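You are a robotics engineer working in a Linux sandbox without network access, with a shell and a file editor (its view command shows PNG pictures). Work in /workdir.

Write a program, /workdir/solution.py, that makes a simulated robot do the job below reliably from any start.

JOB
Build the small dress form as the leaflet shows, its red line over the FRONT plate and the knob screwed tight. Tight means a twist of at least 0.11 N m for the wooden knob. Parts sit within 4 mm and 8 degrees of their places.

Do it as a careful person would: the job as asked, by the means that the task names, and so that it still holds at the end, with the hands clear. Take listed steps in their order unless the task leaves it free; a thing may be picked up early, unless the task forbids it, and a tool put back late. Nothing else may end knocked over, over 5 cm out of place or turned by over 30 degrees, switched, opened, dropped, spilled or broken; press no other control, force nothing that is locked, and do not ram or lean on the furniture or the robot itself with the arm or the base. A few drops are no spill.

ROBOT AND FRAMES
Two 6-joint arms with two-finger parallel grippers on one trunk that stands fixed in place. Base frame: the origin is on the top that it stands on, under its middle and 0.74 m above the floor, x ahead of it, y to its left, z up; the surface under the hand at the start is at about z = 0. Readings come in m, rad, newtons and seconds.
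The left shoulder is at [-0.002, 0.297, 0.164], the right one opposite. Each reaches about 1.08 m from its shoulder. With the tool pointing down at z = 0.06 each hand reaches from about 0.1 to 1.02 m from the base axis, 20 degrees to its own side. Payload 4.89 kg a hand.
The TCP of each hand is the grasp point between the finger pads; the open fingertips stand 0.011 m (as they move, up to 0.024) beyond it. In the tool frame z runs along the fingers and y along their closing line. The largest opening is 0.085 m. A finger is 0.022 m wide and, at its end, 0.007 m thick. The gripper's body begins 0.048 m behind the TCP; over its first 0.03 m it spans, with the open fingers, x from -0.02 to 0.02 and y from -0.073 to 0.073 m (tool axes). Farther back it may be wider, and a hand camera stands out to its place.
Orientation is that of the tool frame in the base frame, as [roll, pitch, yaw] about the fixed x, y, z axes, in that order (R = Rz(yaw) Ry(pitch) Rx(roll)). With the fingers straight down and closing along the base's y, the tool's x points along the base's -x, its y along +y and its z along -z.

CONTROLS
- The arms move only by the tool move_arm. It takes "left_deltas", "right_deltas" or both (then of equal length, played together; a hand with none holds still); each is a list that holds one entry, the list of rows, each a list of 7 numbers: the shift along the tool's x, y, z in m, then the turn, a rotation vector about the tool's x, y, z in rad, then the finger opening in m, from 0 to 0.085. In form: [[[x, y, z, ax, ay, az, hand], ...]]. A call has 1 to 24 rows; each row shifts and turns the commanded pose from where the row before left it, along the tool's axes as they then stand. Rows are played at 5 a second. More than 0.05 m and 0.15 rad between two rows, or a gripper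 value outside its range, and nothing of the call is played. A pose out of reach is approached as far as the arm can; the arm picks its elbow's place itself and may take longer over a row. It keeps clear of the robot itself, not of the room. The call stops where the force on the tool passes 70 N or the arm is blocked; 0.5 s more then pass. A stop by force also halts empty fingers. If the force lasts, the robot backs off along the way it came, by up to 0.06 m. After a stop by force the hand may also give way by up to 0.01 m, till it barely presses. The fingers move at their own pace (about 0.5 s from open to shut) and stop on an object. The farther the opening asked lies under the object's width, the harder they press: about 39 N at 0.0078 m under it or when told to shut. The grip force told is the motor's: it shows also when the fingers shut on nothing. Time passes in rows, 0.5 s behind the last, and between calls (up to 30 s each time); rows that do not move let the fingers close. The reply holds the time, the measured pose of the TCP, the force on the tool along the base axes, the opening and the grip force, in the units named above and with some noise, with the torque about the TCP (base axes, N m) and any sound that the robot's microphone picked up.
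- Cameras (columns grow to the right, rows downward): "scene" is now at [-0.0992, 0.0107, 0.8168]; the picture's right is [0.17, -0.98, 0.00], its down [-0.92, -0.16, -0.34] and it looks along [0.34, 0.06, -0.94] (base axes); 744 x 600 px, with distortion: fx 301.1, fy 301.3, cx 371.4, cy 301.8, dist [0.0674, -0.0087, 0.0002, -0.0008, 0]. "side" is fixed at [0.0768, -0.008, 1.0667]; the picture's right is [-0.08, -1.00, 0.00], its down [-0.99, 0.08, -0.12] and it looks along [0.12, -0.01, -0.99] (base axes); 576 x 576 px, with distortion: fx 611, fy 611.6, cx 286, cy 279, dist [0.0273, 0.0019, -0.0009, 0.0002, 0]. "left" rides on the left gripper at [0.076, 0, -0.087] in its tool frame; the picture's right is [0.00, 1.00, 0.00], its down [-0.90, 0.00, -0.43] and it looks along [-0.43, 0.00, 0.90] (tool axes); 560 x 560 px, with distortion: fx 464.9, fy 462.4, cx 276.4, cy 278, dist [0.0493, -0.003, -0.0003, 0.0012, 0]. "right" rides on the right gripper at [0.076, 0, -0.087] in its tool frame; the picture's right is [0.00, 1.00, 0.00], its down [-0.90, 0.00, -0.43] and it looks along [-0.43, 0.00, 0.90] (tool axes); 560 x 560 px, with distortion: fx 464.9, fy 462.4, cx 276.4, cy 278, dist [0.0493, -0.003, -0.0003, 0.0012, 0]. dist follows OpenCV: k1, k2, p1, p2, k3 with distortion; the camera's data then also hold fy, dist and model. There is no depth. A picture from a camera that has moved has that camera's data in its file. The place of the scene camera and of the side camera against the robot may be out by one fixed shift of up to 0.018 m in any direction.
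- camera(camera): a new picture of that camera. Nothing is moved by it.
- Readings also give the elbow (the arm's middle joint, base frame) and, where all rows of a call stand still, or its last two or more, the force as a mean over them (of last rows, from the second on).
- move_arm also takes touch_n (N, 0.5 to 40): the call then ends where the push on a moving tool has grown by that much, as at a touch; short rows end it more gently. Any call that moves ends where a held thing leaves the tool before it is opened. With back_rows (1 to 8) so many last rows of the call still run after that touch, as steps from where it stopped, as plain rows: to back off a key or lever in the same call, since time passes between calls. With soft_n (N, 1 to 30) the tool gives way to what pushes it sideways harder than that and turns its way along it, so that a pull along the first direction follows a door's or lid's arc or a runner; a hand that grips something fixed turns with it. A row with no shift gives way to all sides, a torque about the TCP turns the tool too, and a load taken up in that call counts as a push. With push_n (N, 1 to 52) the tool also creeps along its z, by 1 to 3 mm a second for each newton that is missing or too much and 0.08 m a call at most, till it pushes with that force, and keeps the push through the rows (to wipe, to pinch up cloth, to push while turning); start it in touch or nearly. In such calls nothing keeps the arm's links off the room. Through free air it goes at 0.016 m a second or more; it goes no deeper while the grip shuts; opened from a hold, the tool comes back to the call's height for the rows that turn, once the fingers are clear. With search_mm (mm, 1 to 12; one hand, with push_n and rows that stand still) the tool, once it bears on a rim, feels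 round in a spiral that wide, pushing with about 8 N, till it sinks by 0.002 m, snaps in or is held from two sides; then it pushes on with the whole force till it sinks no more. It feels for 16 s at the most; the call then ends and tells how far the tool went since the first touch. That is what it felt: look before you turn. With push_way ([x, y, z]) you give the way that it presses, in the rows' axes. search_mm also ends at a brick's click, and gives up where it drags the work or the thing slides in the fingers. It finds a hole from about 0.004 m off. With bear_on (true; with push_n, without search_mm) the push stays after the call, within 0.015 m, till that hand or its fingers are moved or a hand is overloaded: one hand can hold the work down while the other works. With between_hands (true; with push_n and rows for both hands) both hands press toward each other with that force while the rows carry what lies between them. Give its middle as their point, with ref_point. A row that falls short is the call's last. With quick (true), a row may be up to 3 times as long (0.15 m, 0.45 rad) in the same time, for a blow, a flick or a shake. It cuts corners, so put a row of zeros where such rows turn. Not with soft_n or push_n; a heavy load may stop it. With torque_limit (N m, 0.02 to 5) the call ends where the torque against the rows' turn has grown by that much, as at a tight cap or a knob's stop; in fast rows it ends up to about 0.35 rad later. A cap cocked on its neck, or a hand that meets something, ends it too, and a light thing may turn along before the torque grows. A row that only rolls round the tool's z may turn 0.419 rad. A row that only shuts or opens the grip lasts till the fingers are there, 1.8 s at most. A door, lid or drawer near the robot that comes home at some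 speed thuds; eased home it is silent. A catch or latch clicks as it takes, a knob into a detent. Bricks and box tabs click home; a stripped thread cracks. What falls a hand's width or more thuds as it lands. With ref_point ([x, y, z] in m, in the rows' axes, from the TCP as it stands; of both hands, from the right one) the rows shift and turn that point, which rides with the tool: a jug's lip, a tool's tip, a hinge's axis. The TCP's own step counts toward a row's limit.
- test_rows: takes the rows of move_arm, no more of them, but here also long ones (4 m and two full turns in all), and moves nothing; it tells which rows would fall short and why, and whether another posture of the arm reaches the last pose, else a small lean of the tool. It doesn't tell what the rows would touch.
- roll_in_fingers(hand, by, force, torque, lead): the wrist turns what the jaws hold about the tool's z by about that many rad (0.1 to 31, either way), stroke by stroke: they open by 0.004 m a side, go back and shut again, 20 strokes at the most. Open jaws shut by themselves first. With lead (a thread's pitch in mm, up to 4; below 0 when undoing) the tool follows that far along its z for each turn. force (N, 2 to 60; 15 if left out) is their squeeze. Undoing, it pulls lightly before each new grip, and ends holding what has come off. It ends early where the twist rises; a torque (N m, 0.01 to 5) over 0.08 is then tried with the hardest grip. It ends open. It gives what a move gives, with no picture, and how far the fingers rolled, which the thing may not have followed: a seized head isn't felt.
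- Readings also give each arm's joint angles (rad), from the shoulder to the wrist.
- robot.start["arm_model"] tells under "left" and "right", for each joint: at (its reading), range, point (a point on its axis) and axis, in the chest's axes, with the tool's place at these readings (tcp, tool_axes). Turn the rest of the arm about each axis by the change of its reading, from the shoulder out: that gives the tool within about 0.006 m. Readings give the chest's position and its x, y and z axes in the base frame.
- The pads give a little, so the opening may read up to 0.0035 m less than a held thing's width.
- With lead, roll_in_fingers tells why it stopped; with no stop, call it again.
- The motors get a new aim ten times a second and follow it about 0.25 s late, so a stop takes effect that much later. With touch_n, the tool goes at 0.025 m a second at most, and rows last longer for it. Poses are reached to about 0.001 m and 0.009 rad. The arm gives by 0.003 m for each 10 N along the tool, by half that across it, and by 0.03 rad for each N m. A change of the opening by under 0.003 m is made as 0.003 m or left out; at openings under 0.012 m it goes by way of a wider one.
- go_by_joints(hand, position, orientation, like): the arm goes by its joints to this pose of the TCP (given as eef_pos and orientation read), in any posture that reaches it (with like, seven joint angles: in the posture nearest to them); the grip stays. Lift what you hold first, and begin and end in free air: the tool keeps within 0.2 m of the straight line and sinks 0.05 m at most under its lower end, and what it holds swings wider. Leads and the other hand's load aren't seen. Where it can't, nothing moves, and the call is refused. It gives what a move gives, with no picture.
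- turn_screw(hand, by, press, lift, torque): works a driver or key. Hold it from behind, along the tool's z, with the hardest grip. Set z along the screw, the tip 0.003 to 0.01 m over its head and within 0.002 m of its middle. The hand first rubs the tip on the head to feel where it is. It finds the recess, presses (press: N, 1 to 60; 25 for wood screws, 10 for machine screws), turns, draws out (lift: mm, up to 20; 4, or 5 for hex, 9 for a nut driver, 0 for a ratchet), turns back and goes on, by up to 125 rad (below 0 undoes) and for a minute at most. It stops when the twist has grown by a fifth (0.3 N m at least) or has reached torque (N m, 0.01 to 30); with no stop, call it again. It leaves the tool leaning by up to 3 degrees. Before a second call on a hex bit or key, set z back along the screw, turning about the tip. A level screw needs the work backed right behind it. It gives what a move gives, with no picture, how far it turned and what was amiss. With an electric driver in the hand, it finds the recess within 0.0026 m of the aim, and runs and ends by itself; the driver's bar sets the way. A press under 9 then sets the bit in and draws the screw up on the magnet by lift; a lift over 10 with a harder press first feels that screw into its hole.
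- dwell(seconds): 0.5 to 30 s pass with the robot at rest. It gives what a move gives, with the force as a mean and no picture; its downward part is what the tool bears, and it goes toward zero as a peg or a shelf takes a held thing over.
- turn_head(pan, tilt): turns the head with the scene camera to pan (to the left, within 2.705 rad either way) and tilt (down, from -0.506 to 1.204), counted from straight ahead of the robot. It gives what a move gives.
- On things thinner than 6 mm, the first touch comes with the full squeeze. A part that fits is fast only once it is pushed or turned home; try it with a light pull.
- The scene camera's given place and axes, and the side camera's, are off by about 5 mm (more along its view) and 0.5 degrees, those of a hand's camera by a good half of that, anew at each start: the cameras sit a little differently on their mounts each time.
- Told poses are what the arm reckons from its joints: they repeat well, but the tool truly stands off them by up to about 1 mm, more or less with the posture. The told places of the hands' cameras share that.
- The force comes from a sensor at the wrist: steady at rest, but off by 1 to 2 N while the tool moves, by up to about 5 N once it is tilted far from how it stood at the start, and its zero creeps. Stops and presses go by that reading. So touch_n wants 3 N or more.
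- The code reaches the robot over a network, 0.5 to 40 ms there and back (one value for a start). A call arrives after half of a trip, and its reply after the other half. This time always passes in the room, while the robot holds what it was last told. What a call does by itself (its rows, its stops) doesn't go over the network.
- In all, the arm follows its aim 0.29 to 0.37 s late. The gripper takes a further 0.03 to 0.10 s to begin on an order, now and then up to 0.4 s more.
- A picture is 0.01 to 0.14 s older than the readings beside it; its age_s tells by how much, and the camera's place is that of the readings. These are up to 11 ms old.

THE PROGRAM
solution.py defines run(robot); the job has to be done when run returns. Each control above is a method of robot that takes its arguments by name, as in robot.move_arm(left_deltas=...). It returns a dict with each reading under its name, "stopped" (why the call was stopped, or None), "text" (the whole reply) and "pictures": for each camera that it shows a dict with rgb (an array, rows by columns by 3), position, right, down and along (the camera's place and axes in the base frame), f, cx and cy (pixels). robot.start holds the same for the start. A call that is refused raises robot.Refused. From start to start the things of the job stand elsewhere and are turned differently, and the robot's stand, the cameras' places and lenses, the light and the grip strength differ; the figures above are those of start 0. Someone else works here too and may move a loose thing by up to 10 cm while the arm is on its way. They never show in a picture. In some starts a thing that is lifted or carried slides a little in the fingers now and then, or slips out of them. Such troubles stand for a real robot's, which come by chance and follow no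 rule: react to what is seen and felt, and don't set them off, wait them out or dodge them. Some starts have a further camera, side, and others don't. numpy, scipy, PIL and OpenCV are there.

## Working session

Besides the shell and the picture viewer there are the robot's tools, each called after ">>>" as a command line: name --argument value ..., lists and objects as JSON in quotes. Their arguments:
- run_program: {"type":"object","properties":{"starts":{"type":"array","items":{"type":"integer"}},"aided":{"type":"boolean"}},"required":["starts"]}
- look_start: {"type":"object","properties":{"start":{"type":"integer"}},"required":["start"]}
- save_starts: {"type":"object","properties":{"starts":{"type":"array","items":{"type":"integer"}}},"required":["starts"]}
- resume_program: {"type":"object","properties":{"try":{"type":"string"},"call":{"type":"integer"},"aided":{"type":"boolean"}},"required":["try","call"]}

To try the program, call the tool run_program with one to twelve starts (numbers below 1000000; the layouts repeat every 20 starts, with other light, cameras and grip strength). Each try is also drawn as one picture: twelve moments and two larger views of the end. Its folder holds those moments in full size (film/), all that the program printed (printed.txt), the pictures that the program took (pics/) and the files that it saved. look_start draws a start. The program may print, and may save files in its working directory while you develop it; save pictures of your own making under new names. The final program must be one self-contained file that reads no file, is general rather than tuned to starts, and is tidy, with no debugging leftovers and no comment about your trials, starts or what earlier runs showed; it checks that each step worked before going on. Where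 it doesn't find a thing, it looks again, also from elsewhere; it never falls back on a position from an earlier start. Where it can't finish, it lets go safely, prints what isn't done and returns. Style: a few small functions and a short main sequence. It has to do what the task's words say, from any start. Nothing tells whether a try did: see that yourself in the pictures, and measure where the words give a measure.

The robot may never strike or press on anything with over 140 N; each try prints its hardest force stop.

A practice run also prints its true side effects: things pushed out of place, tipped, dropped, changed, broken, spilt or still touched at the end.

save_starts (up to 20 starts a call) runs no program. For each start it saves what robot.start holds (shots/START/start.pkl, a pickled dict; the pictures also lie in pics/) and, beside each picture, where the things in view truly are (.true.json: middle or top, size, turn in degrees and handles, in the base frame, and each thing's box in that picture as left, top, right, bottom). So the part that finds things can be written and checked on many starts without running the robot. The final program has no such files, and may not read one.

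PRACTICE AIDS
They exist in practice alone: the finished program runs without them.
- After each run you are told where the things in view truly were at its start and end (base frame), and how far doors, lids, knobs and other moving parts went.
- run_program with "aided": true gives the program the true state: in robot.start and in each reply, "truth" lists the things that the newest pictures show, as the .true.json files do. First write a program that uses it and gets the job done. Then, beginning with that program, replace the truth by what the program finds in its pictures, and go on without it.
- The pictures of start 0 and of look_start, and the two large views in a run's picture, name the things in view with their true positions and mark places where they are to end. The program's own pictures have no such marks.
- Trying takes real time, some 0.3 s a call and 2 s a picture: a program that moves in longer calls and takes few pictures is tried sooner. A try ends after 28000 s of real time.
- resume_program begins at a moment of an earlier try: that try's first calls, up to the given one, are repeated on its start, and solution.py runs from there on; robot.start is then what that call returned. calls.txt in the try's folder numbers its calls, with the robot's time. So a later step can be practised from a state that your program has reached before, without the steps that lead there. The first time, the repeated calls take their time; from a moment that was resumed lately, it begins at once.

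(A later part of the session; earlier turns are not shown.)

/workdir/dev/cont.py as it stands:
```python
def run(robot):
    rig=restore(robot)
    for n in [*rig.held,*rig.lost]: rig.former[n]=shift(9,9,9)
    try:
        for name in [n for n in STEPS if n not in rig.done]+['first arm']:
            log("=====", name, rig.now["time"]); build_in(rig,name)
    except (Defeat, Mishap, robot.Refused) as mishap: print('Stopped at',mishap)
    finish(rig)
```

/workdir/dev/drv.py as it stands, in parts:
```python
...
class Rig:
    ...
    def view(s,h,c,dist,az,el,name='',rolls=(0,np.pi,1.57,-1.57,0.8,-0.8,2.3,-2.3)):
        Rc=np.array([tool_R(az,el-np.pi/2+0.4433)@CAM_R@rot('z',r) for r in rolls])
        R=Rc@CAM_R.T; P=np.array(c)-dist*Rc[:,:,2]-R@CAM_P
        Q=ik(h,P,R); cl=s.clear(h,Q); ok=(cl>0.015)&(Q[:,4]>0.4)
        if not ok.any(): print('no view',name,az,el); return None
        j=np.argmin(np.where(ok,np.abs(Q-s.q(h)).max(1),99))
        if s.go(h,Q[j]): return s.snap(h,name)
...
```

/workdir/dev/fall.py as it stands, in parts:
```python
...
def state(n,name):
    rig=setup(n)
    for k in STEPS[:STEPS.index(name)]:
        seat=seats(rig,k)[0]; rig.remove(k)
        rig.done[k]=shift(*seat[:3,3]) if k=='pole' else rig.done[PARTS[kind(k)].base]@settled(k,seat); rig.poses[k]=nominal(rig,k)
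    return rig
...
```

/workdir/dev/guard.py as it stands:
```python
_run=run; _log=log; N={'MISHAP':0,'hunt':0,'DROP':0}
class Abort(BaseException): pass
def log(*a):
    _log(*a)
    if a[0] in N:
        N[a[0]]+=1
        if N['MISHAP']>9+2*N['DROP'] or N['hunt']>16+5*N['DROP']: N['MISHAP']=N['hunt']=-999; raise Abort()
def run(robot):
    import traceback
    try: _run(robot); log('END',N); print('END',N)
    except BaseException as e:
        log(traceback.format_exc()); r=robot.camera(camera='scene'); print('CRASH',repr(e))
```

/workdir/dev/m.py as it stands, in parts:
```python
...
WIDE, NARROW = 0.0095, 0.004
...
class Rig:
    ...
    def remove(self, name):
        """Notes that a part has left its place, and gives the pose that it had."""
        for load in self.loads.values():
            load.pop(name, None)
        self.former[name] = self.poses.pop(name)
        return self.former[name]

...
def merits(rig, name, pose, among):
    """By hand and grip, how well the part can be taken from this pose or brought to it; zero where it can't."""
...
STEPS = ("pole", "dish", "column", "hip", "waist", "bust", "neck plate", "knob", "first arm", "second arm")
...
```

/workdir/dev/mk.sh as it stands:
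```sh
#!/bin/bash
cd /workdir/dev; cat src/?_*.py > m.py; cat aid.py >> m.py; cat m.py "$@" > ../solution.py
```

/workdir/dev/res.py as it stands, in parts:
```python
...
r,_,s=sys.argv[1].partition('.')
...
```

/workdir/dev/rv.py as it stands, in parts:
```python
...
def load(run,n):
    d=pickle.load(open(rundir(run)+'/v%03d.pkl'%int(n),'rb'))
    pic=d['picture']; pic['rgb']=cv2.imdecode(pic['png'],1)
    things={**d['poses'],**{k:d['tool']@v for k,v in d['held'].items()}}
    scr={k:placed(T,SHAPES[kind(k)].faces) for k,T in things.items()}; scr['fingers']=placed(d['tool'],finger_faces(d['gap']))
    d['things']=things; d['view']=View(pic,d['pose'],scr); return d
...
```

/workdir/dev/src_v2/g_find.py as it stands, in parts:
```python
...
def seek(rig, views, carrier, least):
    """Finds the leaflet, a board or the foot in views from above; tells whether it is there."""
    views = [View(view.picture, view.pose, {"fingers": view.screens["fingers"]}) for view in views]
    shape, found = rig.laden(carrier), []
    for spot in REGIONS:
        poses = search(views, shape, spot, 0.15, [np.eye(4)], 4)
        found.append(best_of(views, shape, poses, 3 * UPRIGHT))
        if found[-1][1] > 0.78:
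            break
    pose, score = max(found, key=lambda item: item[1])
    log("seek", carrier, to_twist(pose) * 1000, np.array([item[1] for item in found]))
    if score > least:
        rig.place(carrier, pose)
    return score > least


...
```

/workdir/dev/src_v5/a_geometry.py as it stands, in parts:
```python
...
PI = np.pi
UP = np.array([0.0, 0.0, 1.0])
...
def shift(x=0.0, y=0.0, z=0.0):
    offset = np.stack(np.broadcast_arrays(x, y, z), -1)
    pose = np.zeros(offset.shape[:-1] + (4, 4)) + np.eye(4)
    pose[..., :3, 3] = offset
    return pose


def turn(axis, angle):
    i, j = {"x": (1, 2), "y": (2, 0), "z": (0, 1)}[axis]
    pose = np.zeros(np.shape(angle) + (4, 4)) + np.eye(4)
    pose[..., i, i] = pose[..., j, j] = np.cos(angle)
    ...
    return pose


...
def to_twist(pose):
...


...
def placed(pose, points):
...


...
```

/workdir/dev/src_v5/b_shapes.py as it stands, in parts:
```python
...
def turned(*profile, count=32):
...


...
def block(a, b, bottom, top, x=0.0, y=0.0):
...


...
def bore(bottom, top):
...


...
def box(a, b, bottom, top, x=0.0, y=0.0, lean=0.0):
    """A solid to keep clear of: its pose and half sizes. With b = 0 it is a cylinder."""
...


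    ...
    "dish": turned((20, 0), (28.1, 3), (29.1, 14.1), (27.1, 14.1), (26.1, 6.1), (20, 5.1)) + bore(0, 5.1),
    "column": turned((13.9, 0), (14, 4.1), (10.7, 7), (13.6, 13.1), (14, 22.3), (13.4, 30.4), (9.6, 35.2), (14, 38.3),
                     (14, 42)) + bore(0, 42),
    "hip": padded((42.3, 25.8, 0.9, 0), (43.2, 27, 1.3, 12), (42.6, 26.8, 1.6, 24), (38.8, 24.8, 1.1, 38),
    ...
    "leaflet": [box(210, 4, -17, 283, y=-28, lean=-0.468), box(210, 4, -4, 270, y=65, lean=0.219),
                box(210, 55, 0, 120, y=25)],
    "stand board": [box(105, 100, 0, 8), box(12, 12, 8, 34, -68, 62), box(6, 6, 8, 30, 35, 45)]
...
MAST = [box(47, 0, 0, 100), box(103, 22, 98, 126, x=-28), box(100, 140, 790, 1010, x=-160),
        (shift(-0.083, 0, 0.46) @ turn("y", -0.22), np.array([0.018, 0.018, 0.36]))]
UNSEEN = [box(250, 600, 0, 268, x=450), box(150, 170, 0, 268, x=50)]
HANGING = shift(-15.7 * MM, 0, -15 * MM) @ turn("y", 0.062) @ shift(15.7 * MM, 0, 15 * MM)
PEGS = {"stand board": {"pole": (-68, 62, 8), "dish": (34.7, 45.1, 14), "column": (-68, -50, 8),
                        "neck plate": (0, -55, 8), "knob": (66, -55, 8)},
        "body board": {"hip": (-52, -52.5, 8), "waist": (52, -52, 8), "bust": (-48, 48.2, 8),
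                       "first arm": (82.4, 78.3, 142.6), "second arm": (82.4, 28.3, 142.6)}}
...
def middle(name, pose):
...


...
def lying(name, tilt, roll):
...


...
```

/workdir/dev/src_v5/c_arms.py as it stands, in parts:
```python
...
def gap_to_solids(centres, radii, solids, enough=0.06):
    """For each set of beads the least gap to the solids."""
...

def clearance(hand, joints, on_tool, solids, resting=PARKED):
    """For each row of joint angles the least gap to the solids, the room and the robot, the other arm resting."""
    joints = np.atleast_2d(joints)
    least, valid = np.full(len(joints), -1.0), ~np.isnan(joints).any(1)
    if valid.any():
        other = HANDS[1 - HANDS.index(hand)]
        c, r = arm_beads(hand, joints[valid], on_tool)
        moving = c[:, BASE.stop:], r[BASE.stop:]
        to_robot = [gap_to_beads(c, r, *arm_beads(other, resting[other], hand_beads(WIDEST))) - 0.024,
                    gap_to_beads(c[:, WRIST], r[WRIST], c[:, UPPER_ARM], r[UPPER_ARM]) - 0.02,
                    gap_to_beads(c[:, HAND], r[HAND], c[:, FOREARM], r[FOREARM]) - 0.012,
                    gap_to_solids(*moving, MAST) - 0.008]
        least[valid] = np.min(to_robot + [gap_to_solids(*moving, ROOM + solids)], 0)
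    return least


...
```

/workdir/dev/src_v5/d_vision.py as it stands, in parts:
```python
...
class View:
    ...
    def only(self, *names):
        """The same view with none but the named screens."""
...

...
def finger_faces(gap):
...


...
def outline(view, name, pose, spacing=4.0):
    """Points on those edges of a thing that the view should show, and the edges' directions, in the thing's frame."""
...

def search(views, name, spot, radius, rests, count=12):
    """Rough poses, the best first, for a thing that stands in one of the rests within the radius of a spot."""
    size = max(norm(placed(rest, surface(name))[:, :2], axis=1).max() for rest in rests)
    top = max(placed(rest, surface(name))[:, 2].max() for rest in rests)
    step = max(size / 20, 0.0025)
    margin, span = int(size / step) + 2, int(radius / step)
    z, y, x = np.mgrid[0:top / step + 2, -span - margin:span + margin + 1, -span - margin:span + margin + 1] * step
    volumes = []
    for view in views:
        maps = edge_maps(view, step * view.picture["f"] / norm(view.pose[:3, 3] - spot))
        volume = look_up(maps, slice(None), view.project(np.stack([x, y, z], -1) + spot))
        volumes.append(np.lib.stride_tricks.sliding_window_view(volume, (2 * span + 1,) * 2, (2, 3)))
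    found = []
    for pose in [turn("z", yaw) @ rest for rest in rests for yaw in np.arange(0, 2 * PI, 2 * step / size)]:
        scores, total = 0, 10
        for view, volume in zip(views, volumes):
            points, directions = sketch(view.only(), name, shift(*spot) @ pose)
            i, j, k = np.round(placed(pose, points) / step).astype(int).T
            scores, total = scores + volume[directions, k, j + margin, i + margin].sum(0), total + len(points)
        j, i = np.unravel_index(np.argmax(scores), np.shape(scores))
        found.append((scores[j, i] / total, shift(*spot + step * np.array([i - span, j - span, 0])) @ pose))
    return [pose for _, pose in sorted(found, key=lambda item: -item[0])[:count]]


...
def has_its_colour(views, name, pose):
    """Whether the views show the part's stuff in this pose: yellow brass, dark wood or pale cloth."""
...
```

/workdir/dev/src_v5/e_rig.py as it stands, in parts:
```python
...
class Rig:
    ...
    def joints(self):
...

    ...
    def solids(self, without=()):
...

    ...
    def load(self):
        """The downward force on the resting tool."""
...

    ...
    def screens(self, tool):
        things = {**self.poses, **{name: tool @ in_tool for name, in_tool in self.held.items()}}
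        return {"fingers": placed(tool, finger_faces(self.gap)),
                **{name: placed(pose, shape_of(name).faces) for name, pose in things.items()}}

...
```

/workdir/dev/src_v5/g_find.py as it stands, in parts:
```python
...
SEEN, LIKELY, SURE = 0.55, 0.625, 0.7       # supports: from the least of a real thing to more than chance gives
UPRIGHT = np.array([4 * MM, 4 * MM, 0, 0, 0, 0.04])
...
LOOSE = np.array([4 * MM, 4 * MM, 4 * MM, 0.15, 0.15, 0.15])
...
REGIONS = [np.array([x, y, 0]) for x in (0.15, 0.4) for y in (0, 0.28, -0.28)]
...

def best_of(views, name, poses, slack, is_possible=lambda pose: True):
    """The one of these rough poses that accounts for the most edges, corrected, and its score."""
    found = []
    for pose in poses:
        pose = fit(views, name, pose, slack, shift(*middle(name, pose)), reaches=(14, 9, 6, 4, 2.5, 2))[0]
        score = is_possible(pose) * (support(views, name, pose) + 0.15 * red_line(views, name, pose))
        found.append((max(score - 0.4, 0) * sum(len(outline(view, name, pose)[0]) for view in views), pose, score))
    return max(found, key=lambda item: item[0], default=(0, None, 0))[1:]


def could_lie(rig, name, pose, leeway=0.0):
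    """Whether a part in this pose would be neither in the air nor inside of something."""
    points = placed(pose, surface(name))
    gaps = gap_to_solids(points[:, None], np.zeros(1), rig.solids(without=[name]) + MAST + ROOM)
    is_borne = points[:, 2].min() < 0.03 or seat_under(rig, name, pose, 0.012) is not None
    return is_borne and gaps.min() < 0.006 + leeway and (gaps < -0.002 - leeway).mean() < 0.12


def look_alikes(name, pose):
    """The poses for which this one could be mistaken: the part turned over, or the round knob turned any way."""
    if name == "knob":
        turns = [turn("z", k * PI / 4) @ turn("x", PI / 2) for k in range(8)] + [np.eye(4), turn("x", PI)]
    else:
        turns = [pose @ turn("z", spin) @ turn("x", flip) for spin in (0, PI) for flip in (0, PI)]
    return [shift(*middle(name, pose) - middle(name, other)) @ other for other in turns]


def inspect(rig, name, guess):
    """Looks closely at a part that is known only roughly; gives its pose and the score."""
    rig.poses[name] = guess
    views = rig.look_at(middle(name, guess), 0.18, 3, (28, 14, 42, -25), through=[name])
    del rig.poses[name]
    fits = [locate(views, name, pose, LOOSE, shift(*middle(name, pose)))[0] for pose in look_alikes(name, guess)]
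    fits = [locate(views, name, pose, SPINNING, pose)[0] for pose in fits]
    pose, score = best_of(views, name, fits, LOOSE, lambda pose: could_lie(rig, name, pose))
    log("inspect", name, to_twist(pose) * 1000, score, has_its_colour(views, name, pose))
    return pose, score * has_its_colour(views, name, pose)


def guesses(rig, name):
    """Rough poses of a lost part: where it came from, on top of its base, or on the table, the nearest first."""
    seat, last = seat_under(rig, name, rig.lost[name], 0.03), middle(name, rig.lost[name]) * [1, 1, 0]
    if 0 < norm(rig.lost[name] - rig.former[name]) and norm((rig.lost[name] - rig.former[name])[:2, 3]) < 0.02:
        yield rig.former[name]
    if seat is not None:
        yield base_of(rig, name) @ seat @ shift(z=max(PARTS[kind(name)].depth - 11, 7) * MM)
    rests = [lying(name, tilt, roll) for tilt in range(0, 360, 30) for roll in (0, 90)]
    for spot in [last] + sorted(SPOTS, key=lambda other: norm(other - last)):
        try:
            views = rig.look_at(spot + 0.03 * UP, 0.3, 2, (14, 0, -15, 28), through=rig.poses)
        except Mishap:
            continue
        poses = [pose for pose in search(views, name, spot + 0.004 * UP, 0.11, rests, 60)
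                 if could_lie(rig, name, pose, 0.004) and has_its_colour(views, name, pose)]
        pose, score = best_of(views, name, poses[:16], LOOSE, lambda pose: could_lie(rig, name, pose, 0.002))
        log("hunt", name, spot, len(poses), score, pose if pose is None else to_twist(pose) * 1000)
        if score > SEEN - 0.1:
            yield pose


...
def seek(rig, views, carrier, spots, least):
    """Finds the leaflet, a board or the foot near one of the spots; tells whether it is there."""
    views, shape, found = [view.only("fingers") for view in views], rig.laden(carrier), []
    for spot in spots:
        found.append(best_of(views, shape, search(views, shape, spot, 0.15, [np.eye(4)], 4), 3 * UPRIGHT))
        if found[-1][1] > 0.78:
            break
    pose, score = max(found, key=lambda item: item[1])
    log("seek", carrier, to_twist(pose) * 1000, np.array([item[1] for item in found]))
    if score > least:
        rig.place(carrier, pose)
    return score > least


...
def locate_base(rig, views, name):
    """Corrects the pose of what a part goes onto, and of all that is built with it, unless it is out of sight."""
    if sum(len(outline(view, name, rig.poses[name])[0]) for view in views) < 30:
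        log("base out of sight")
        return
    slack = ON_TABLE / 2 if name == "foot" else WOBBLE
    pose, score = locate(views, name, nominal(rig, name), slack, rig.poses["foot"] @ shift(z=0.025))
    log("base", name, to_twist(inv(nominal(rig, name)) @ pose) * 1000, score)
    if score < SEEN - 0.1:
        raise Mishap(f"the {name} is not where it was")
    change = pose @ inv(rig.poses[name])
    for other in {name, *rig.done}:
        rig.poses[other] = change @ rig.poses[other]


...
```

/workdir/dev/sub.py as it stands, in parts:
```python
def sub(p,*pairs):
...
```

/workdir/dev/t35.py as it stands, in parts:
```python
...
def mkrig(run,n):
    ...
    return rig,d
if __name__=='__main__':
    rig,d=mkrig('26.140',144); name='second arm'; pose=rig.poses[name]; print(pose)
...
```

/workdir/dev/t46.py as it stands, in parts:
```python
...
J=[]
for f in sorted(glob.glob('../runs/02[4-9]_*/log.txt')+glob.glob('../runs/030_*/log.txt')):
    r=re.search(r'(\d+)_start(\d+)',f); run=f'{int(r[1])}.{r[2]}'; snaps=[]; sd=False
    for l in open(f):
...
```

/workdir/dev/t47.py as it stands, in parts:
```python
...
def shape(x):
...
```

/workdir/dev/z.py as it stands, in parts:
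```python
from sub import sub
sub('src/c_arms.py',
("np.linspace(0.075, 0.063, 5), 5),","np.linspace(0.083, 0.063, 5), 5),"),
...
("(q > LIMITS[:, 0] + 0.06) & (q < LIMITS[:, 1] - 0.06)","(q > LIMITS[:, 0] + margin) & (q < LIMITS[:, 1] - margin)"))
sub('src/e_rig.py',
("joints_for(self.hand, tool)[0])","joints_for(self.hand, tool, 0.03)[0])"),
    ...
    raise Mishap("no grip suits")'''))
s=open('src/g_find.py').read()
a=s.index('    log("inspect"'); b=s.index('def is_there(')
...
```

```bash
cd /workdir/dev; cat > e.py <<'E'
from sub import sub
sub('src/b_shapes.py',
('''    "column": turned((13.9, 0), (14, 4.1), (10.7, 7), (13.6, 13.1), (14, 22.3), (13.4, 30.4), (9.6, 35.2), (14, 38.3),
                     (14, 42)) + bore(0, 42),''',
'''    "column": turned((14, 0), (14, 3.9), (11.1, 7), (13.4, 13), (13.7, 21), (13.4, 29), (11.1, 35), (14, 38.1), (14, 42))
    + bore(0, 42),'''),
('''                box(210, 55, 0, 120, y=25)],''','''                box(210, 55, 0, 120, y=25), box(210, 72, 0, 55, y=7)],'''),
('''UNSEEN = [''','''MAST_FACES = (turned((42, 0), (42, 50), (25, 98)) + block(103, 22, 98, 126, x=-28)).faces
UNSEEN = ['''))
sub('src/c_arms.py',
('''def clearance(hand''','''def stretch(joints):
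    """How far the wrist stands out from the shoulder's axis; near it the arm may flip into another posture."""
    _, lift, elbow, wrist = joints.T[:4]
    return 0.425 * np.sin(lift) + 0.392 * np.sin(lift + elbow) + 0.1 * np.cos(lift + elbow - wrist)


def clearance(hand'''),
('''                    gap_to_solids(*moving, MAST) - 0.008]''','''                    gap_to_solids(*moving, MAST) - 0.008, stretch(joints[valid]) - 0.07]'''))
sub('src/e_rig.py',
('''        return {"fingers": placed(tool, finger_faces(self.gap)),
''','''        return {"fingers": placed(tool, finger_faces(self.gap)), "mast": MAST_FACES,
'''))
sub('src/d_vision.py',
('''def search(views, name, spot, radius, rests, count=12):
    """Rough poses, the best first, for a thing that stands in one of the rests within the radius of a spot."""''',
'''def search(views, name, spot, radius, rests):
    """Places, the best first, where a thing may stand in one of the rests near a spot: for each some rough poses."""'''),
('''        j, i = np.unravel_index(np.argmax(scores), np.shape(scores))
        found.append((scores[j, i] / total, shift(*spot + step * np.array([i - span, j - span, 0])) @ pose))
    return [pose for _, pose in sorted(found, key=lambda item: -item[0])[:count]]
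''','''        for j, i in np.argwhere(scores == cv2.dilate(scores, np.ones((21, 21))))[:30]:
            found.append((scores[j, i] / total, spot + step * np.array([i - span, j - span, 0]), pose))
    places = {}
    for _, point, pose in sorted(found, key=lambda item: -item[0]):
        key = next((key for key in places if abs(point - key).max() < 6 * step), tuple(point))
        places.setdefault(key, []).append((point, pose))
    return [[shift(*point) @ pose for point, pose in place[:16]] for place in places.values()]
'''))
sub('src/g_find.py',
('''    """The one of these rough poses that accounts for the most edges, corrected, and its score."""''',
'''    """The one of these rough poses that accounts for the most edges, corrected, and its score; a tie goes to the first."""'''),
('''        found.append((max(score - 0.4, 0) * sum(len(outline(view, name, pose)[0]) for view in views), pose, score))
''','''        found.append((max(score - 0.4, 0) * shown(views, name, pose) * (0.92 if found else 1), pose, score))
'''),
('''def best_of(''','''def shown(views, name, pose):
    """How much of a thing's outline the views should show."""
    return sum(len(outline(view, name, pose)[0]) for view in views)


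def best_of('''),
('''    return is_borne and gaps.min() < 0.006 + leeway and (gaps < -0.002 - leeway).mean() < 0.12
''','''    is_own_place = gap_to_solids(middle(name, pose)[None, None], np.zeros(1), rig.solids([name, "pole", *PEGS]))[0] > 0
    return is_borne and is_own_place and gaps.min() < 0.006 + leeway and (gaps < -0.002 - leeway).mean() < 0.12
'''),
('''    """The poses for which this one could be mistaken: the part turned over, or the round knob turned any way."""
    if name == "knob":
        turns = [turn("z", k * PI / 4) @ turn("x", PI / 2) for k in range(8)] + [np.eye(4), turn("x", PI)]
''','''    """This pose and those for which it could be mistaken: the part turned over, or the round knob turned any way."""
    if name == "knob":
        turns = [pose, np.eye(4), turn("x", PI)] + [turn("z", k * PI / 4) @ turn("x", PI / 2) for k in range(8)]
    elif name == "column":      # its two ends are alike
        turns = [pose @ turn("x", PI * (pose[2, 2] < -0.5))]
'''),
('''    return pose, score * has_its_colour(views, name, pose)
''','''    is_in_view = shown(views, name, pose) > 0.3 * shown([view.only() for view in views], name, pose)
    return pose, score * is_in_view * has_its_colour(views, name, pose)
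'''),
('''def guesses(rig, name):''','''def candidates(rig, views, name, spot):
    """The poses near a spot, the best first, in which the views may show the part."""
    rests, found = [lying(name, tilt, roll) for tilt in range(0, 360, 30) for roll in (0, 90)], []
    for place in search(views, name, spot + 0.004 * UP, 0.11, rests)[:8]:
        poses = [pose for pose in place if could_lie(rig, name, pose, 0.004) and has_its_colour(views, name, pose)]
        found.append(best_of(views, name, poses[:6], LOOSE, lambda pose: could_lie(rig, name, pose, 0.002)))
    log("hunt", name, spot, [(round(float(s), 2), (middle(name, p) * 1000).round().tolist()) for p, s in found if s > 0.4])
    return [pose for pose, score in sorted(found, key=lambda item: -item[1]) if score > SEEN - 0.05][:2]


def guesses(rig, name):'''),
('''    rests = [lying(name, tilt, roll) for tilt in range(0, 360, 30) for roll in (0, 90)]
    for spot''','''    for spot'''),
('''        poses = [pose for pose in search(views, name, spot + 0.004 * UP, 0.11, rests, 60)
                 if could_lie(rig, name, pose, 0.004) and has_its_colour(views, name, pose)]
        pose, score = best_of(views, name, poses[:16], LOOSE, lambda pose: could_lie(rig, name, pose, 0.002))
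        log("hunt", name, spot, len(poses), score, pose if pose is None else to_twist(pose) * 1000)
        if score > SEEN - 0.1:
            yield pose
''','''        yield from candidates(rig, views, name, spot)
'''),
('''search(views, shape, spot, 0.15, [np.eye(4)], 4), 3 * UPRIGHT))''','''poses, 3 * UPRIGHT))'''),
('''    for spot in spots:
        found.append(best_of''','''    for spot in spots:
        poses = [pose for place, count in zip(search(views, shape, spot, 0.15, [np.eye(4)]), (4, 1)) for pose in place[:count]]
        found.append(best_of'''),
('''    if sum(len(outline(view, name, rig.poses[name])[0]) for view in views) < 30:''','''    if shown(views, name, rig.poses[name]) < 30:'''))
sub('rv.py',("scr['fingers']=","scr['mast']=MAST_FACES; scr['fingers']="))
E
python e.py; ./mk.sh guard.py
cat > t43.py <<'E'
from t35 import *
import time,re
from multiprocessing import Pool
J=[]
for f in sorted(glob.glob('../runs/02[4-9]_*/log.txt')+glob.glob('../runs/030_*/log.txt')):
    r=re.search(r'(\d+)_start(\d+)',f); run=f'{int(r[1])}.{r[2]}'; snaps=[]; k=0
    for l in open(f):
        if l.startswith('snap'): snaps.append(int(l.split()[1]))
        g=re.match(r'hunt (.*?) \[(.*?)\] (.*)',l)
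        if g and k<4: k+=1; J.append((run,g[1],snaps[-2:],np.array(g[2].split(),float),g[3]))
def job(j):
    run,name,ns,spot,old=j; rig,d=mkrig(run,ns[0]); views=[load(run,n)['view'] for n in ns]; out=[]
    m.log=lambda *a:out.append(a[3]); t=time.time(); candidates(rig,views,name,spot)
    return run,name,ns,'%.0fs'%(time.time()-t),'OLD',re.sub(' +',' ',old)[:36],'NEW',out[0]
if __name__=='__main__':
    print(len(J))
    for r in Pool(2).imap(job,J): print(*r,flush=True)
E
OMP_NUM_THREADS=1 timeout 570 python t43.py
```

```text
24
24.100 bust [21, 22] 21s OLD 60 0.983 [ 246.2 -89.5 27. -889.6 87 NEW [(0.98, [281.0, -88.0, 43.0]), (0.61, [310.0, -148.0, 46.0]), (0.56, [302.0, -86.0, 42.0]), (0.57, [306.0, -143.0, 38.0]), (0.58, [293.0, -108.0, 46.0]), (0.47, [291.0, -146.0, 50.0])]
24.107 neck plate [75, 76] 4s OLD 60 0.925 [ 46.1 -101.8 12.2 1929.4 - NEW [(0.92, [46.0, -102.0, 7.0]), (0.69, [118.0, -1.0, 22.0])]
25.138 bust [71, 72] 20s OLD 60 0.713 [ 214.2 -136.2 38.9 667.6 1 NEW [(0.7, [246.0, -114.0, 34.0]), (0.63, [270.0, -137.0, 41.0]), (0.57, [271.0, -158.0, 40.0]), (0.55, [246.0, -142.0, 42.0]), (0.55, [260.0, -107.0, 52.0])]
25.138 bust [78, 79] 22s OLD 60 1.023 [ 370.9 383.6 25.2 -216.9 2 NEW [(1.02, [380.0, 347.0, 23.0]), (0.48, [361.0, 346.0, 47.0]), (0.47, [393.0, 352.0, 28.0]), (0.5, [384.0, 335.0, 47.0]), (0.45, [377.0, 357.0, 34.0]), (0.43, [358.0, 332.0, 46.0])]
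25.140 bust [21, 22] 23s OLD 59 1.024 [ 246.6 -88.8 27.6 -887.5 8 NEW [(1.02, [281.0, -87.0, 43.0]), (0.53, [302.0, -156.0, 42.0]), (0.6, [306.0, -142.0, 39.0]), (0.57, [284.0, -101.0, 53.0]), (0.56, [286.0, -129.0, 51.0]), (0.69, [300.0, -88.0, 41.0])]
26.140 second arm [139, 140] 17s OLD 60 0.857 [ 129.6 83.7 17.1 1186. -97 NEW [(0.85, [187.0, 100.0, 10.0]), (0.67, [164.0, 96.0, 60.0]), (0.48, [206.0, 179.0, 9.0]), (0.58, [189.0, 78.0, 16.0]), (0.58, [156.0, 76.0, 35.0]), (0.5, [185.0, -3.0, 22.0]), (0.53, [201.0, 94.0, 36.0]), (0.51, [211.0, 112.0, 55.0])]
27.140 second arm [139, 140] 17s OLD 60 0.860 [ 128.3 83.2 13.4 1252.1 -9 NEW [(0.86, [186.0, 100.0, 9.0]), (0.65, [163.0, 96.0, 54.0]), (0.54, [209.0, 173.0, 5.0]), (0.55, [185.0, 84.0, 19.0]), (0.55, [163.0, 67.0, 41.0]), (0.45, [181.0, -11.0, 31.0]), (0.58, [148.0, 54.0, 40.0]), (0.47, [187.0, 2.0, 63.0])]
27.140 second arm [153, 154] 14s OLD 60 0.930 [ 158. 94.7 11.7 1103.3 -11 NEW [(0.93, [217.0, 108.0, 8.0]), (0.72, [194.0, 107.0, 55.0]), (0.58, [209.0, 179.0, 5.0]), (0.67, [173.0, 102.0, 58.0]), (0.55, [188.0, 79.0, 61.0]), (0.41, [182.0, -11.0, 22.0]), (0.55, [166.0, 66.0, 40.0]), (0.58, [152.0, 71.0, 14.0])]
27.140 second arm [160, 161] 16s OLD 56 0.935 [ 291.5 254.6 12.5 1337.2 - NEW [(0.92, [332.0, 299.0, 8.0]), (0.49, [431.0, 222.0, 11.0]), (0.44, [446.0, 222.0, 11.0]), (0.51, [382.0, 220.0, 23.0]), (0.58, [306.0, 294.0, 54.0]), (0.44, [228.0, 230.0, 9.0]), (0.52, [360.0, 215.0, 16.0]), (0.51, [349.0, 221.0, 65.0])]
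28.160 bust [21, 22] 22s OLD 56 1.027 [ 248.1 -88.5 27.3 -886.1 8 NEW [(1.03, [283.0, -87.0, 43.0]), (0.53, [316.0, -148.0, 49.0]), (0.57, [310.0, -136.0, 40.0]), (0.6, [285.0, -101.0, 54.0]), (0.57, [281.0, -67.0, 54.0]), (0.57, [302.0, -143.0, 38.0]), (0.55, [276.0, -71.0, 53.0])]
28.160 hip [53, 54] 16s OLD 11 0.457 [ 385.2 226.2 44.8 -35.3 -2 NEW [(0.47, [413.0, 249.0, 35.0]), (0.4, [387.0, 250.0, 37.0])]
28.160 hip [58, 59] 15s OLD 5 0.204 [ 420.5 237.3 48.5 -2124. -7 NEW []
28.160 hip [60, 61] 15s OLD 60 0.971 [ 224.2 310.1 32.7 -1326.6  NEW [(0.97, [249.0, 307.0, 28.0]), (0.51, [245.0, 286.0, 43.0]), (0.63, [221.0, 310.0, 27.0]), (0.43, [178.0, 304.0, 31.0]), (0.41, [264.0, 330.0, 22.0]), (0.46, [246.0, 221.0, 27.0])]
28.169 bust [74, 75] 18s OLD 60 0.957 [ 267.1 -148.6 8.5 -9.2 3.2 NEW [(0.95, [267.0, -148.0, 47.0]), (0.63, [316.0, -160.0, 38.0]), (0.54, [323.0, -177.0, 50.0]), (0.56, [285.0, -145.0, 50.0]), (0.57, [263.0, -139.0, 46.0]), (0.52, [306.0, -172.0, 43.0])]
28.174 first arm [92, 93] 13s OLD 60 0.927 [ 285.4 -145.8 16.6 -1167.4 NEW [(0.92, [276.0, -205.0, 12.0]), (0.66, [280.0, -183.0, 15.0]), (0.52, [214.0, -179.0, 9.0]), (0.64, [279.0, -159.0, 35.0]), (0.69, [292.0, -120.0, 15.0]), (0.65, [289.0, -121.0, 10.0]), (0.52, [201.0, -288.0, 12.0]), (0.54, [235.0, -223.0, 6.0])]
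28.180 bust [21, 22] 19s OLD 54 0.987 [ 248.8 -87.7 26.9 -888.1 8 NEW [(0.99, [283.0, -86.0, 43.0]), (0.44, [308.0, -143.0, 40.0]), (0.51, [281.0, -69.0, 53.0]), (0.52, [294.0, -131.0, 39.0]), (0.53, [300.0, -66.0, 46.0]), (0.54, [289.0, -96.0, 51.0])]
28.187 hip [62, 63] 18s OLD 60 1.000 [ 533.6 -359. 0.6 -7.9 -9.4 NEW [(1.0, [534.0, -359.0, 26.0]), (0.41, [533.0, -374.0, 26.0]), (0.41, [519.0, -354.0, 41.0])]
29.187 hip [61, 62] 16s OLD 60 0.835 [ 496.8 440.3 1.4 -25.2 -10 NEW [(0.83, [496.0, 439.0, 26.0]), (0.58, [491.0, 438.0, 20.0]), (0.48, [492.0, 432.0, 19.0])]
30.201 column [38, 39] 7s OLD 16 0.849 [ 152.4 270.2 23. -104.7 21 NEW [(0.84, [154.0, 249.0, 23.0]), (0.42, [157.0, 211.0, 24.0]), (0.55, [179.0, 289.0, 16.0])]
30.201 column [45, 46] 6s OLD 60 0.910 [ 263. 199.1 2.3 -49.1 153. NEW [(0.91, [263.0, 201.0, 23.0]), (0.66, [271.0, 195.0, 24.0])]
30.224 column [38, 39] 11s OLD 60 0.603 [ 68.1 157.1 47.4 -1487.2 2 NEW [(0.82, [66.0, 5.0, 15.0]), (0.54, [141.0, 10.0, 29.0]), (0.63, [110.0, -16.0, 29.0]), (0.46, [65.0, 188.0, 18.0]), (0.61, [71.0, 14.0, 26.0]), (0.51, [113.0, 4.0, 24.0])]
30.224 column [43, 44] 8s OLD 60 0.660 [ 65.5 158.1 37.2 -2927.7 - NEW [(0.79, [66.0, 5.0, 15.0]), (0.51, [120.0, 10.0, 32.0]), (0.6, [82.0, 5.0, 25.0])]
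30.224 column [48, 49] 7s OLD 55 0.565 [ 153.2 -3.2 32.6 -2198.9 - NEW [(0.52, [162.0, 9.0, 29.0]), (0.51, [183.0, -9.0, 18.0]), (0.54, [317.0, 80.0, 23.0]), (0.52, [317.0, 58.0, 21.0])]
30.224 column [53, 54] 8s OLD 8 0.435 [ 149.7 -189. 20.8 79. -1727 NEW [(0.82, [66.0, 3.0, 16.0]), (0.64, [105.0, -22.0, 26.0])]
```

```bash
cd /workdir/dev; cat > t48.py <<'E'
from t35 import *
import time,re
from multiprocessing import Pool
J=[]
for f in sorted(glob.glob('../runs/028_*/log.txt')+glob.glob('../runs/030_*/log.txt')):
    r=re.search(r'(\d+)_start(\d+)',f); run=f'{int(r[1])}.{r[2]}'; old={}
    for l in open(f):
        g=re.match(r'seek (.*?) \[(.*?)\] \[(.*)\]',l)
        if g: old.setdefault(g[1],(np.array(g[2].split(),float),max(map(float,g[3].split()))))
    J.append((run,old))
def job(j):
    run,old=j; rig,d=mkrig(run,1); views=[load(run,n)['view'] for n in (1,2,3)]; out=[]; t=time.time()
    for c in rig.loads:
        m.log=lambda *a:out.append('%s d%.0f a%.0f %.2f/%.2f'%(c[:4],norm((a[2]-old[c][0])[:3]),(a[2]-old[c][0])[5],a[3].max(),old[c][1]))
        seek(rig,views,c,REGIONS,.65)
    return run,'%.0fs'%(time.time()-t),*out
if __name__=='__main__':
    for r in Pool(2).imap(job,J): print(*r,flush=True,sep=' | ')
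E
OMP_NUM_THREADS=1 timeout 570 python t48.py; grep -n "^snap 37\|^snap 38" ../runs/030_start224/log.txt; grep camera ../runs/030_start224/calls.txt | sed -n 37,39p
```

```text
28.160 | 40s | leaf d0 a0 0.83/0.83 | stan d0 a-1 0.97/0.97 | body d0 a1 0.73/0.73 | foot d0 a0 0.92/0.92
28.164 | 26s | leaf d0 a-0 0.90/0.90 | stan d1 a4 0.93/0.93 | body d0 a1 0.87/0.88 | foot d0 a-41 0.88/0.88
28.165 | 26s | leaf d0 a-0 0.86/0.86 | stan d0 a-0 0.90/0.91 | body d0 a0 0.87/0.87 | foot d0 a-0 0.91/0.91
28.167 | 25s | leaf d0 a0 0.78/0.78 | stan d0 a-0 0.96/0.96 | body d0 a-0 0.92/0.92 | foot d0 a-20 0.96/0.96
28.169 | 25s | leaf d0 a0 0.96/0.96 | stan d0 a0 0.94/0.94 | body d0 a-0 0.92/0.92 | foot d0 a-0 0.95/0.95
28.170 | 22s | leaf d0 a0 0.81/0.81 | stan d0 a-1 0.92/0.93 | body d0 a-1 0.93/0.93 | foot d0 a-24 0.85/0.86
28.172 | 29s | leaf d0 a-0 0.51/0.51 | stan d0 a-0 0.94/0.94 | body d0 a0 0.92/0.92 | foot d0 a-0 0.94/0.94
28.174 | 26s | leaf d0 a0 0.87/0.87 | stan d0 a-1 0.92/0.92 | body d0 a0 0.87/0.87 | foot d0 a-0 0.93/0.93
28.176 | 31s | leaf d0 a0 0.75/0.75 | stan d0 a0 0.93/0.93 | body d0 a-0 0.83/0.83 | foot d0 a0 0.88/0.88
28.180 | 34s | leaf d0 a0 0.78/0.78 | stan d0 a0 0.86/0.86 | body d0 a-0 0.71/0.71 | foot d0 a-0 0.81/0.81
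28.183 | 26s | leaf d0 a-0 0.93/0.93 | stan d0 a0 0.97/0.96 | body d0 a1 0.94/0.94 | foot d0 a0 0.92/0.92
28.187 | 19s | leaf d0 a0 0.78/0.78 | stan d1 a-1 0.90/0.92 | body d0 a0 0.81/0.81 | foot d0 a0 0.93/0.93
30.201 | 18s | leaf d0 a0 0.81/0.81 | stan d0 a1 0.93/0.93 | body d0 a0 0.89/0.89 | foot d0 a-0 0.91/0.91
30.202 | 18s | leaf d0 a0 0.88/0.88 | stan d0 a-0 0.95/0.95 | body d0 a0 0.91/0.91 | foot d0 a-25 0.95/0.95
30.208 | 29s | leaf d0 a0 0.77/0.77 | stan d0 a-0 0.86/0.87 | body d0 a-2 0.81/0.81 | foot d0 a-10 0.80/0.81
30.211 | 25s | leaf d0 a0 0.86/0.86 | stan d0 a1 0.91/0.91 | body d0 a0 0.84/0.84 | foot d0 a3139 0.80/0.83
30.213 | 34s | leaf d0 a-0 0.92/0.92 | stan d0 a-0 0.95/0.95 | body d0 a0 0.85/0.85 | foot d0 a2 0.92/0.92
30.215 | 24s | leaf d0 a0 0.75/0.75 | stan d0 a0 0.93/0.94 | body d0 a0 0.79/0.79 | foot d0 a3010 0.81/0.85
30.217 | 22s | leaf d0 a0 0.65/0.65 | stan d0 a1 0.93/0.94 | body d0 a0 0.88/0.88 | foot d0 a-0 0.90/0.90
30.218 | 18s | leaf d0 a0 0.78/0.78 | stan d0 a-0 0.96/0.96 | body d0 a-0 0.92/0.93 | foot d0 a-0 0.96/0.96
30.219 | 20s | leaf d0 a0 0.86/0.86 | stan d0 a-1 0.95/0.95 | body d0 a0 0.85/0.85 | foot d0 a0 0.93/0.93
30.224 | 23s | leaf d0 a0 0.85/0.85 | stan d0 a-0 0.85/0.85 | body d0 a0 0.89/0.90 | foot d0 a43 0.88/0.88
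30.225 | 19s | leaf d0 a-0 0.84/0.84 | stan d0 a-2 0.89/0.89 | body d0 a2 0.83/0.86 | foot d0 a-0 0.90/0.90
30.229 | 25s | leaf d0 a-0 0.87/0.88 | stan d0 a-0 0.87/0.87 | body d0 a-0 0.79/0.79 | foot d0 a-0 0.90/0.90
138:snap 37 311.700
143:snap 38 327.000
128 312.1 s camera
135 327.0 s camera
138 334.5 s camera
```

```bash
cd /workdir/dev; cat > e.py <<'E'
from sub import sub
sub('src/g_find.py',
('''def best_of(views, name, poses, slack, is_possible=lambda pose: True):
    """The one of these rough poses that accounts for the most edges, corrected, and its score; a tie goes to the first."""''',
'''def best_of(views, name, poses, slack, is_possible=lambda pose: True, lead=1.0):
    """The one of these rough poses that accounts for the most edges, corrected, and its score; the first has a lead."""'''),
('''(0.92 if found else 1), pose''','''(1 if found else lead), pose'''),
('''best_of(views, name, fits, LOOSE, lambda pose: could_lie(rig, name, pose))''','''best_of(views, name, fits, LOOSE, lambda pose: could_lie(rig, name, pose), 1.08)'''))
E
python e.py; python - <<'E'
import glob,re,numpy as np
M=[]
for f in glob.glob('/workdir/runs/0[123]*/log.txt'):
    for l in open(f):
        g=re.match(r'look over foot \[(.*?)\]',l)
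        if g: s=np.sort(np.array(g[1].split(),float)); M.append((round(s[-1]-s[-2],3),f[14:27],g[1]))
print(len(M),*sorted(M)[:8],sep='\n')
E
python res.py 30.224 38 > r.py; ./mk.sh r.py cont.py guard.py; sed -n 128,136p ../runs/030_start224/calls.txt
```

```text
63
(np.float64(0.015), '014_start13/l', '0.459 0.443 0.44  0.444')
(np.float64(0.023), '014_start19/l', '0.82  0.775 0.78  0.797')
(np.float64(0.042), '030_start211/', '0.767 0.809 0.762 0.759')
(np.float64(0.052), '025_start131/', '0.783 0.835 0.769 0.778')
(np.float64(0.058), '024_start111/', '0.786 0.844 0.769 0.772')
(np.float64(0.065), '025_start137/', '0.95  0.864 0.874 0.885')
(np.float64(0.068), '024_start116/', '0.874 0.798 0.803 0.806')
(np.float64(0.07), '019_start16/l', '0.858 0.774 0.776 0.788')
128 312.1 s camera
129 317.7 s move_arm
130 319.5 s move_arm
131 320.7 s move_arm
132 323.4 s move_arm
133 325.5 s move_arm
134 327.0 s move_arm
135 327.0 s camera
136 332.6 s move_arm
```

```bash
cd /workdir/dev; sed -i 's/view.only("fingers")/view.only("fingers", "mast")/' src/g_find.py; grep -n 'only(' src/*.py | cut -c1-170; ./mk.sh r.py cont.py guard.py
```

```text
src/d_vision.py:26:    def only(self, *names):
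src/d_vision.py:199:            points, directions = sketch(view.only(), name, shift(*spot) @ pose)
src/g_find.py:71:    is_in_view = shown(views, name, pose) > 0.3 * shown([view.only() for view in views], name, pose)
src/g_find.py:128:    views, shape, found = [view.only("fingers", "mast") for view in views], rig.laden(carrier), []
src/g_find.py:154:    fits = [locate([view.only("fingers", "mast") for view in views], shape, pose @ turn("z", k * PI / 2), UPRIGHT, pose)
src/g_find.py:185:    nearby, score = locate([view.only("fingers", "mast") for view in views], rig.laden(carrier), pose, UPRIGHT, pose)
```

>>> resume_program --try "030_start224" --call 135

```text
start 224: the program ran to its end; ended at 741 s after 114 calls; force stops 0; side effects: none; picture: runs/031_start224/film.png
truly, at the start (base frame, m): iron foot middle [0.143, -0.026, 0.019], turned -100.0 degrees; square pole middle [0.181, 0.293, 0.131], turned -90.0 degrees; pin dish middle [0.164, 0.19, 0.021], turned -90.0 degrees; wooden column middle [0.069, 0.293, 0.029], turned -90.0 degrees; hip piece middle [0.08, -0.184, 0.033], turned -89.0 degrees; waist piece middle [0.083, -0.288, 0.022], turned -86.0 degrees; bust piece middle [0.176, -0.184, 0.046], turned -89.0 degrees; neck plate middle [0.064, 0.225, 0.013], turned -90.0 degrees; arm middle [0.165, -0.308, 0.083], turned -88.0 degrees; arm middle [0.215, -0.307, 0.083], turned -88.0 degrees; wooden knob middle [0.064, 0.159, 0.022], turned -90.0 degrees; dress form leaflet middle [0.401, 0.037, 0.133], turned -85.0 degrees; body parts board middle [0.133, -0.233, 0.067], turned -88.0 degrees; stand parts board middle [0.119, 0.225, 0.017], turned -90.0 degrees
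truly, at the end (base frame, m): iron foot middle [0.143, -0.026, 0.019], turned -100.0 degrees; square pole middle [0.143, -0.024, 0.135], turned -100.0 degrees; pin dish middle [0.143, -0.026, 0.044], turned 81.0 degrees; wooden column middle [0.063, -0.014, 0.014], turned 156.0 degrees; hip piece middle [0.08, -0.184, 0.033], turned -89.0 degrees; waist piece middle [0.083, -0.288, 0.022], turned -86.0 degrees; bust piece middle [0.176, -0.184, 0.046], turned -89.0 degrees; neck plate middle [0.064, 0.225, 0.013], turned -90.0 degrees; arm middle [0.165, -0.308, 0.083], turned -88.0 degrees; arm middle [0.215, -0.307, 0.083], turned -88.0 degrees; wooden knob middle [0.064, 0.159, 0.022], turned -90.0 degrees; body parts board middle [0.133, -0.233, 0.067], turned -88.0 degrees; dress form leaflet middle [0.401, 0.037, 0.133], turned -85.0 degrees; stand parts board middle [0.119, 0.225, 0.017], turned -90.0 degrees
CRASH Abort()
```

```bash
cd /workdir; grep -v "^travel\|^plan column . 0" runs/031_start224/log.txt | cut -c1-200 | head -90
```

```text
===== column 327.000
snap 39 328.400
snap 40 335.900
hunt column [0.128 0.086 0.   ] [(0.81, [66.0, 5.0, 15.0]), (0.46, [66.0, 189.0, 17.0]), (0.52, [124.0, 7.0, 30.0]), (0.62, [110.0, -16.0, 26.0]), (0.65, [63.0, 4.0, 29.0]), (0.52, [142.0, 11.0, 27.0]
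snap 41 357.800
snap 42 359.200
snap 43 360.500
inspect column [   74.1    23.1    13.6  -680.3 -2015.   2118.2] 0.907 True
push column right [  80.7   48.6   28.6 2324.1 -621.1 -586.9] [ -2.9 -59.1   0. ]
snap 44 400.900
snap 45 415.200
snap 46 416.700
inspect column [   64.1   -26.3    16.8  -707.9 -1902.3  2009.9] 0.611 True
snap 47 420.400
snap 48 429.600
hunt column [ 0.053 -0.044  0.   ] [(0.82, [48.0, -39.0, 14.0]), (0.58, [71.0, -11.0, 18.0]), (0.45, [162.0, -27.0, 36.0]), (0.62, [110.0, -33.0, 28.0]), (0.6, [102.0, -10.0, 30.0])]
snap 49 442.600
snap 50 446.000
snap 51 450.100
inspect column [   60.4   -22.1    14.4   660.  -1499.    825.5] 0.852 True
MISHAP the fingers can neither grip nor push it
snap 52 465.200
snap 53 468.500
snap 54 472.600
inspect column [   60.4   -22.     13.7   523.8 -1571.4   965.6] 0.847 True
MISHAP the fingers can neither grip nor push it
snap 55 491.700
snap 56 496.100
snap 57 497.500
inspect column [   59.9   -21.9    14.1   648.2 -1500.2   844.3] 0.849 True
MISHAP the fingers can neither grip nor push it
snap 58 522.200
snap 59 524.700
snap 60 528.900
inspect column [   60.3   -22.     14.    623.9 -1513.1   866.2] 0.863 True
MISHAP the fingers can neither grip nor push it
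snap 61 545.500
snap 62 548.900
snap 63 553.000
inspect column [   60.2   -21.9    13.9   663.6 -1493.6   824.8] 0.868 True
MISHAP the fingers can neither grip nor push it
snap 64 569.400
snap 65 572.700
snap 66 576.800
inspect column [   60.3   -22.     13.8   674.1 -1482.2   812.3] 0.842 True
MISHAP the fingers can neither grip nor push it
snap 67 596.400
snap 68 599.700
snap 69 603.800
inspect column [   60.3   -21.8    13.5   676.3 -1484.9   810.7] 0.845 True
push column right [   36.5   -75.7    33.5  1645.2 -2378.7  -752. ] [19.1 26.1  0. ]
snap 70 654.900
snap 71 659.900
snap 72 661.300
inspect column [   70.3     3.9    13.6   828.1 -1432.6   979.9] 0.896 True
MISHAP the fingers can neither grip nor push it
snap 73 692.700
snap 74 694.100
snap 75 695.900
inspect column [   70.9     4.5    14.3   733.2 -1502.1  1082.4] 0.870 True
MISHAP the fingers can neither grip nor push it
snap 76 707.900
snap 77 709.800
snap 78 712.100
inspect column [   70.7     5.     13.8   781.8 -1475.6  1031.8] 0.870 True
MISHAP the fingers can neither grip nor push it
snap 79 724.500
snap 80 726.900
snap 81 728.600
inspect column [   70.7     5.     13.9   782.5 -1470.8  1030.1] 0.875 True
MISHAP the fingers can neither grip nor push it
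Traceback (most recent call last):
  File "solution.py", line 1602, in build_in
    bring(rig, name)
    ~~~~~^^^^^^^^^^^
  File "solution.py", line 1571, in bring
    return push_free(rig, name)
  File "solution.py", line 1448, in push_free
    hand, start, end = plan_push(rig, name)
                       ~~~~~~~~~^^^^^^^^^^^
  File "solution.py", line 1103, in plan_push
    raise Mishap("the fingers can neither grip nor push it")
<run_path>.Mishap: the fingers can neither grip nor push it

During handling of the above exception, another exception occurred:

Traceback (most recent call last):
  File "solution.py", line 1702, in run
    try: _run(robot); log('END',N); print('END',N)
         ~~~~^^^^^^^
```

```bash
cd /workdir/dev; ./mk.sh guard.py; cat tfall.py; sed -n 1,60p fall.py; python -c "
import pickle,collections
F=pickle.load(open('falls.pkl','rb')); print(len(F),collections.Counter(f[1] for f in F))"
```

```text
from fall import *
from multiprocessing import Pool
F=pickle.load(open('falls.pkl','rb'))
def job(i):
    n,name,T=F[i]
    if T[2,3]<-.2: return i,'off',0
    rig=state(n,name); rig.remove(name); rig.poses[name]=T; out=[]; t=time.time()
    solve(rig,name,out); return i,'|'.join(out),time.time()-t
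if __name__=='__main__':
    I=eval(sys.argv[1]); R=Pool(2).map(job,I,1); pickle.dump(R,open(sys.argv[2],'wb'))
    for name in STEPS:
        r=[x for x in R if F[x[0]][1]==name]
        print(name,len(r),'off',sum(x[1]=='off' for x in r),'stuck at once',[x[0] for x in r if 'XXXX' in x[1] and '|' not in x[1]],'later',[x[0] for x in r if 'XXXX' in x[1] and '|' in x[1]],'t %.0f'%np.mean([x[2] for x in r] or [0]))
# my own rough drop model, from my measured shapes: where could a slipped part come to rest?
import os; os.environ['OMP_NUM_THREADS']='1'
import mujoco
from tplan import *
from scipy.spatial import ConvexHull
def state(n,name):
    rig=setup(n)
    for k in STEPS[:STEPS.index(name)]:
        seat=seats(rig,k)[0]; rig.remove(k)
        rig.done[k]=shift(*seat[:3,3]) if k=='pole' else rig.done[PARTS[kind(k)].base]@settled(k,seat); rig.poses[k]=nominal(rig,k)
    return rig
S=lambda a:' '.join('%.5f'%x for x in np.ravel(a))
def quat(T): return S(np.roll(Rotation.from_matrix(T[:3,:3]).as_quat(),1))
def model(rig,name):
    g=['<geom type="box" pos="0.33 0 -0.05" size="0.38 0.6 0.05"/>']
    for T,(a,b,c) in rig.solids([name])+MAST+[box(80,0,0,150,60,420),box(80,0,0,150,60,-420)]:
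        g.append(f'<geom type="{"box" if b else "cylinder"}" pos="{S(T[:3,3])}" quat="{quat(T)}" size="{S([a,b,c] if b else [a,c])}"/>')
    P=surface(name); parts=[P]
    if kind(name)=='arm': parts=[P[P[:,0]>-.011],P[P[:,0]<-.011]]
    ms=''.join(f'<mesh name="m{i}" vertex="{S(p[ConvexHull(p).vertices])}"/>' for i,p in enumerate(parts))
    gs=''.join(f'<geom type="mesh" mesh="m{i}" density="700" condim="6" friction="0.6 0.005 0.0004"/>' for i in range(len(parts)))
    return mujoco.MjModel.from_xml_string(f'<mujoco><option timestep="0.001" cone="elliptic"/><default><geom solref="0.004 1"/></default><asset>{ms}</asset><worldbody>{"".join(g)}<body><freejoint/>{gs}</body></worldbody></mujoco>')
def drop(n,name,rng):
    rig=state(n,name); M=model(rig,name); D=mujoco.MjData(M); src=rig.poses[name]; part=PARTS[kind(name)]
    a=src[:3,3]+[0,0,LIFT+.02]; b=(base_of(rig,name)@seats(rig,name)[0])[:3,3]+[0,0,part.depth*MM+.04]
    u=rng.random(); p=a+(b-a)*[u,u,u**.5]+np.r_[rng.normal(size=2)*.025,0]
    T=shift(*p)@turn('z',rng.uniform(0,7))@turn('x',rng.normal()*.1)
    D.qpos[:]=np.r_[p,np.array(quat(T).split(),float)]; D.qvel[:]=np.r_[unit(b-a)*rng.uniform(0,.15),rng.normal(size=3)]
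    mujoco.mj_forward(M,D)
    if D.ncon: return drop(n,name,rng)
    mujoco.mj_step(M,D,4000)
    T=shift(*D.qpos[:3]); T[:3,:3]=Rotation.from_quat(np.roll(D.qpos[3:],-1)).as_matrix(); return T
if __name__=='__main__':
    rng=np.random.default_rng(1); out=[]
    for k in range(400):
        n,name=int(rng.integers(0,20)),STEPS[k%10]
        if n==6: n=7
        out.append((n,name,drop(n,name,rng)))
    pickle.dump(out,open('falls.pkl','wb'))
    for name in STEPS:
        z=np.array([middle(name,T)[2] for n,k,T in out if k==name]); print(name,'off table',(z<-.02).sum(),'high',(z>.06).sum(),np.sort(z*1000).round().astype(int)[::3])
400 Counter({'pole': 40, 'dish': 40, 'column': 40, 'hip': 40, 'waist': 40, 'bust': 40, 'neck plate': 40, 'knob': 40, 'first arm': 40, 'second arm': 40})
```

```bash
cd /workdir/dev; cat > t49.py <<'E'
from fall import *
from multiprocessing import Pool
F=pickle.load(open('falls.pkl','rb'))
def job(i):
    n,name,pose=F[i]
    if pose[2,3]<-.2: return i,'off'
    rig=state(n,name); rig.remove(name); rig.poses[name]=pose; rig.margin=NARROW
    return i,'ok' if merits(rig,name,pose,True).any() else 'no'
if __name__=='__main__':
    R=[job(i) for i in range(400)]; pickle.dump(R,open('g.pkl','wb'))
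    for name in STEPS: print(name,[i for i,r in R if F[i][1]==name and r=='no'],'off',sum(r=='off' and F[i][1]==name for i,r in R))
E
cp m.py m_bg.py; (nice python t49.py > o1.txt 2>&1 &); sleep 5
```

```text
(no output)
```

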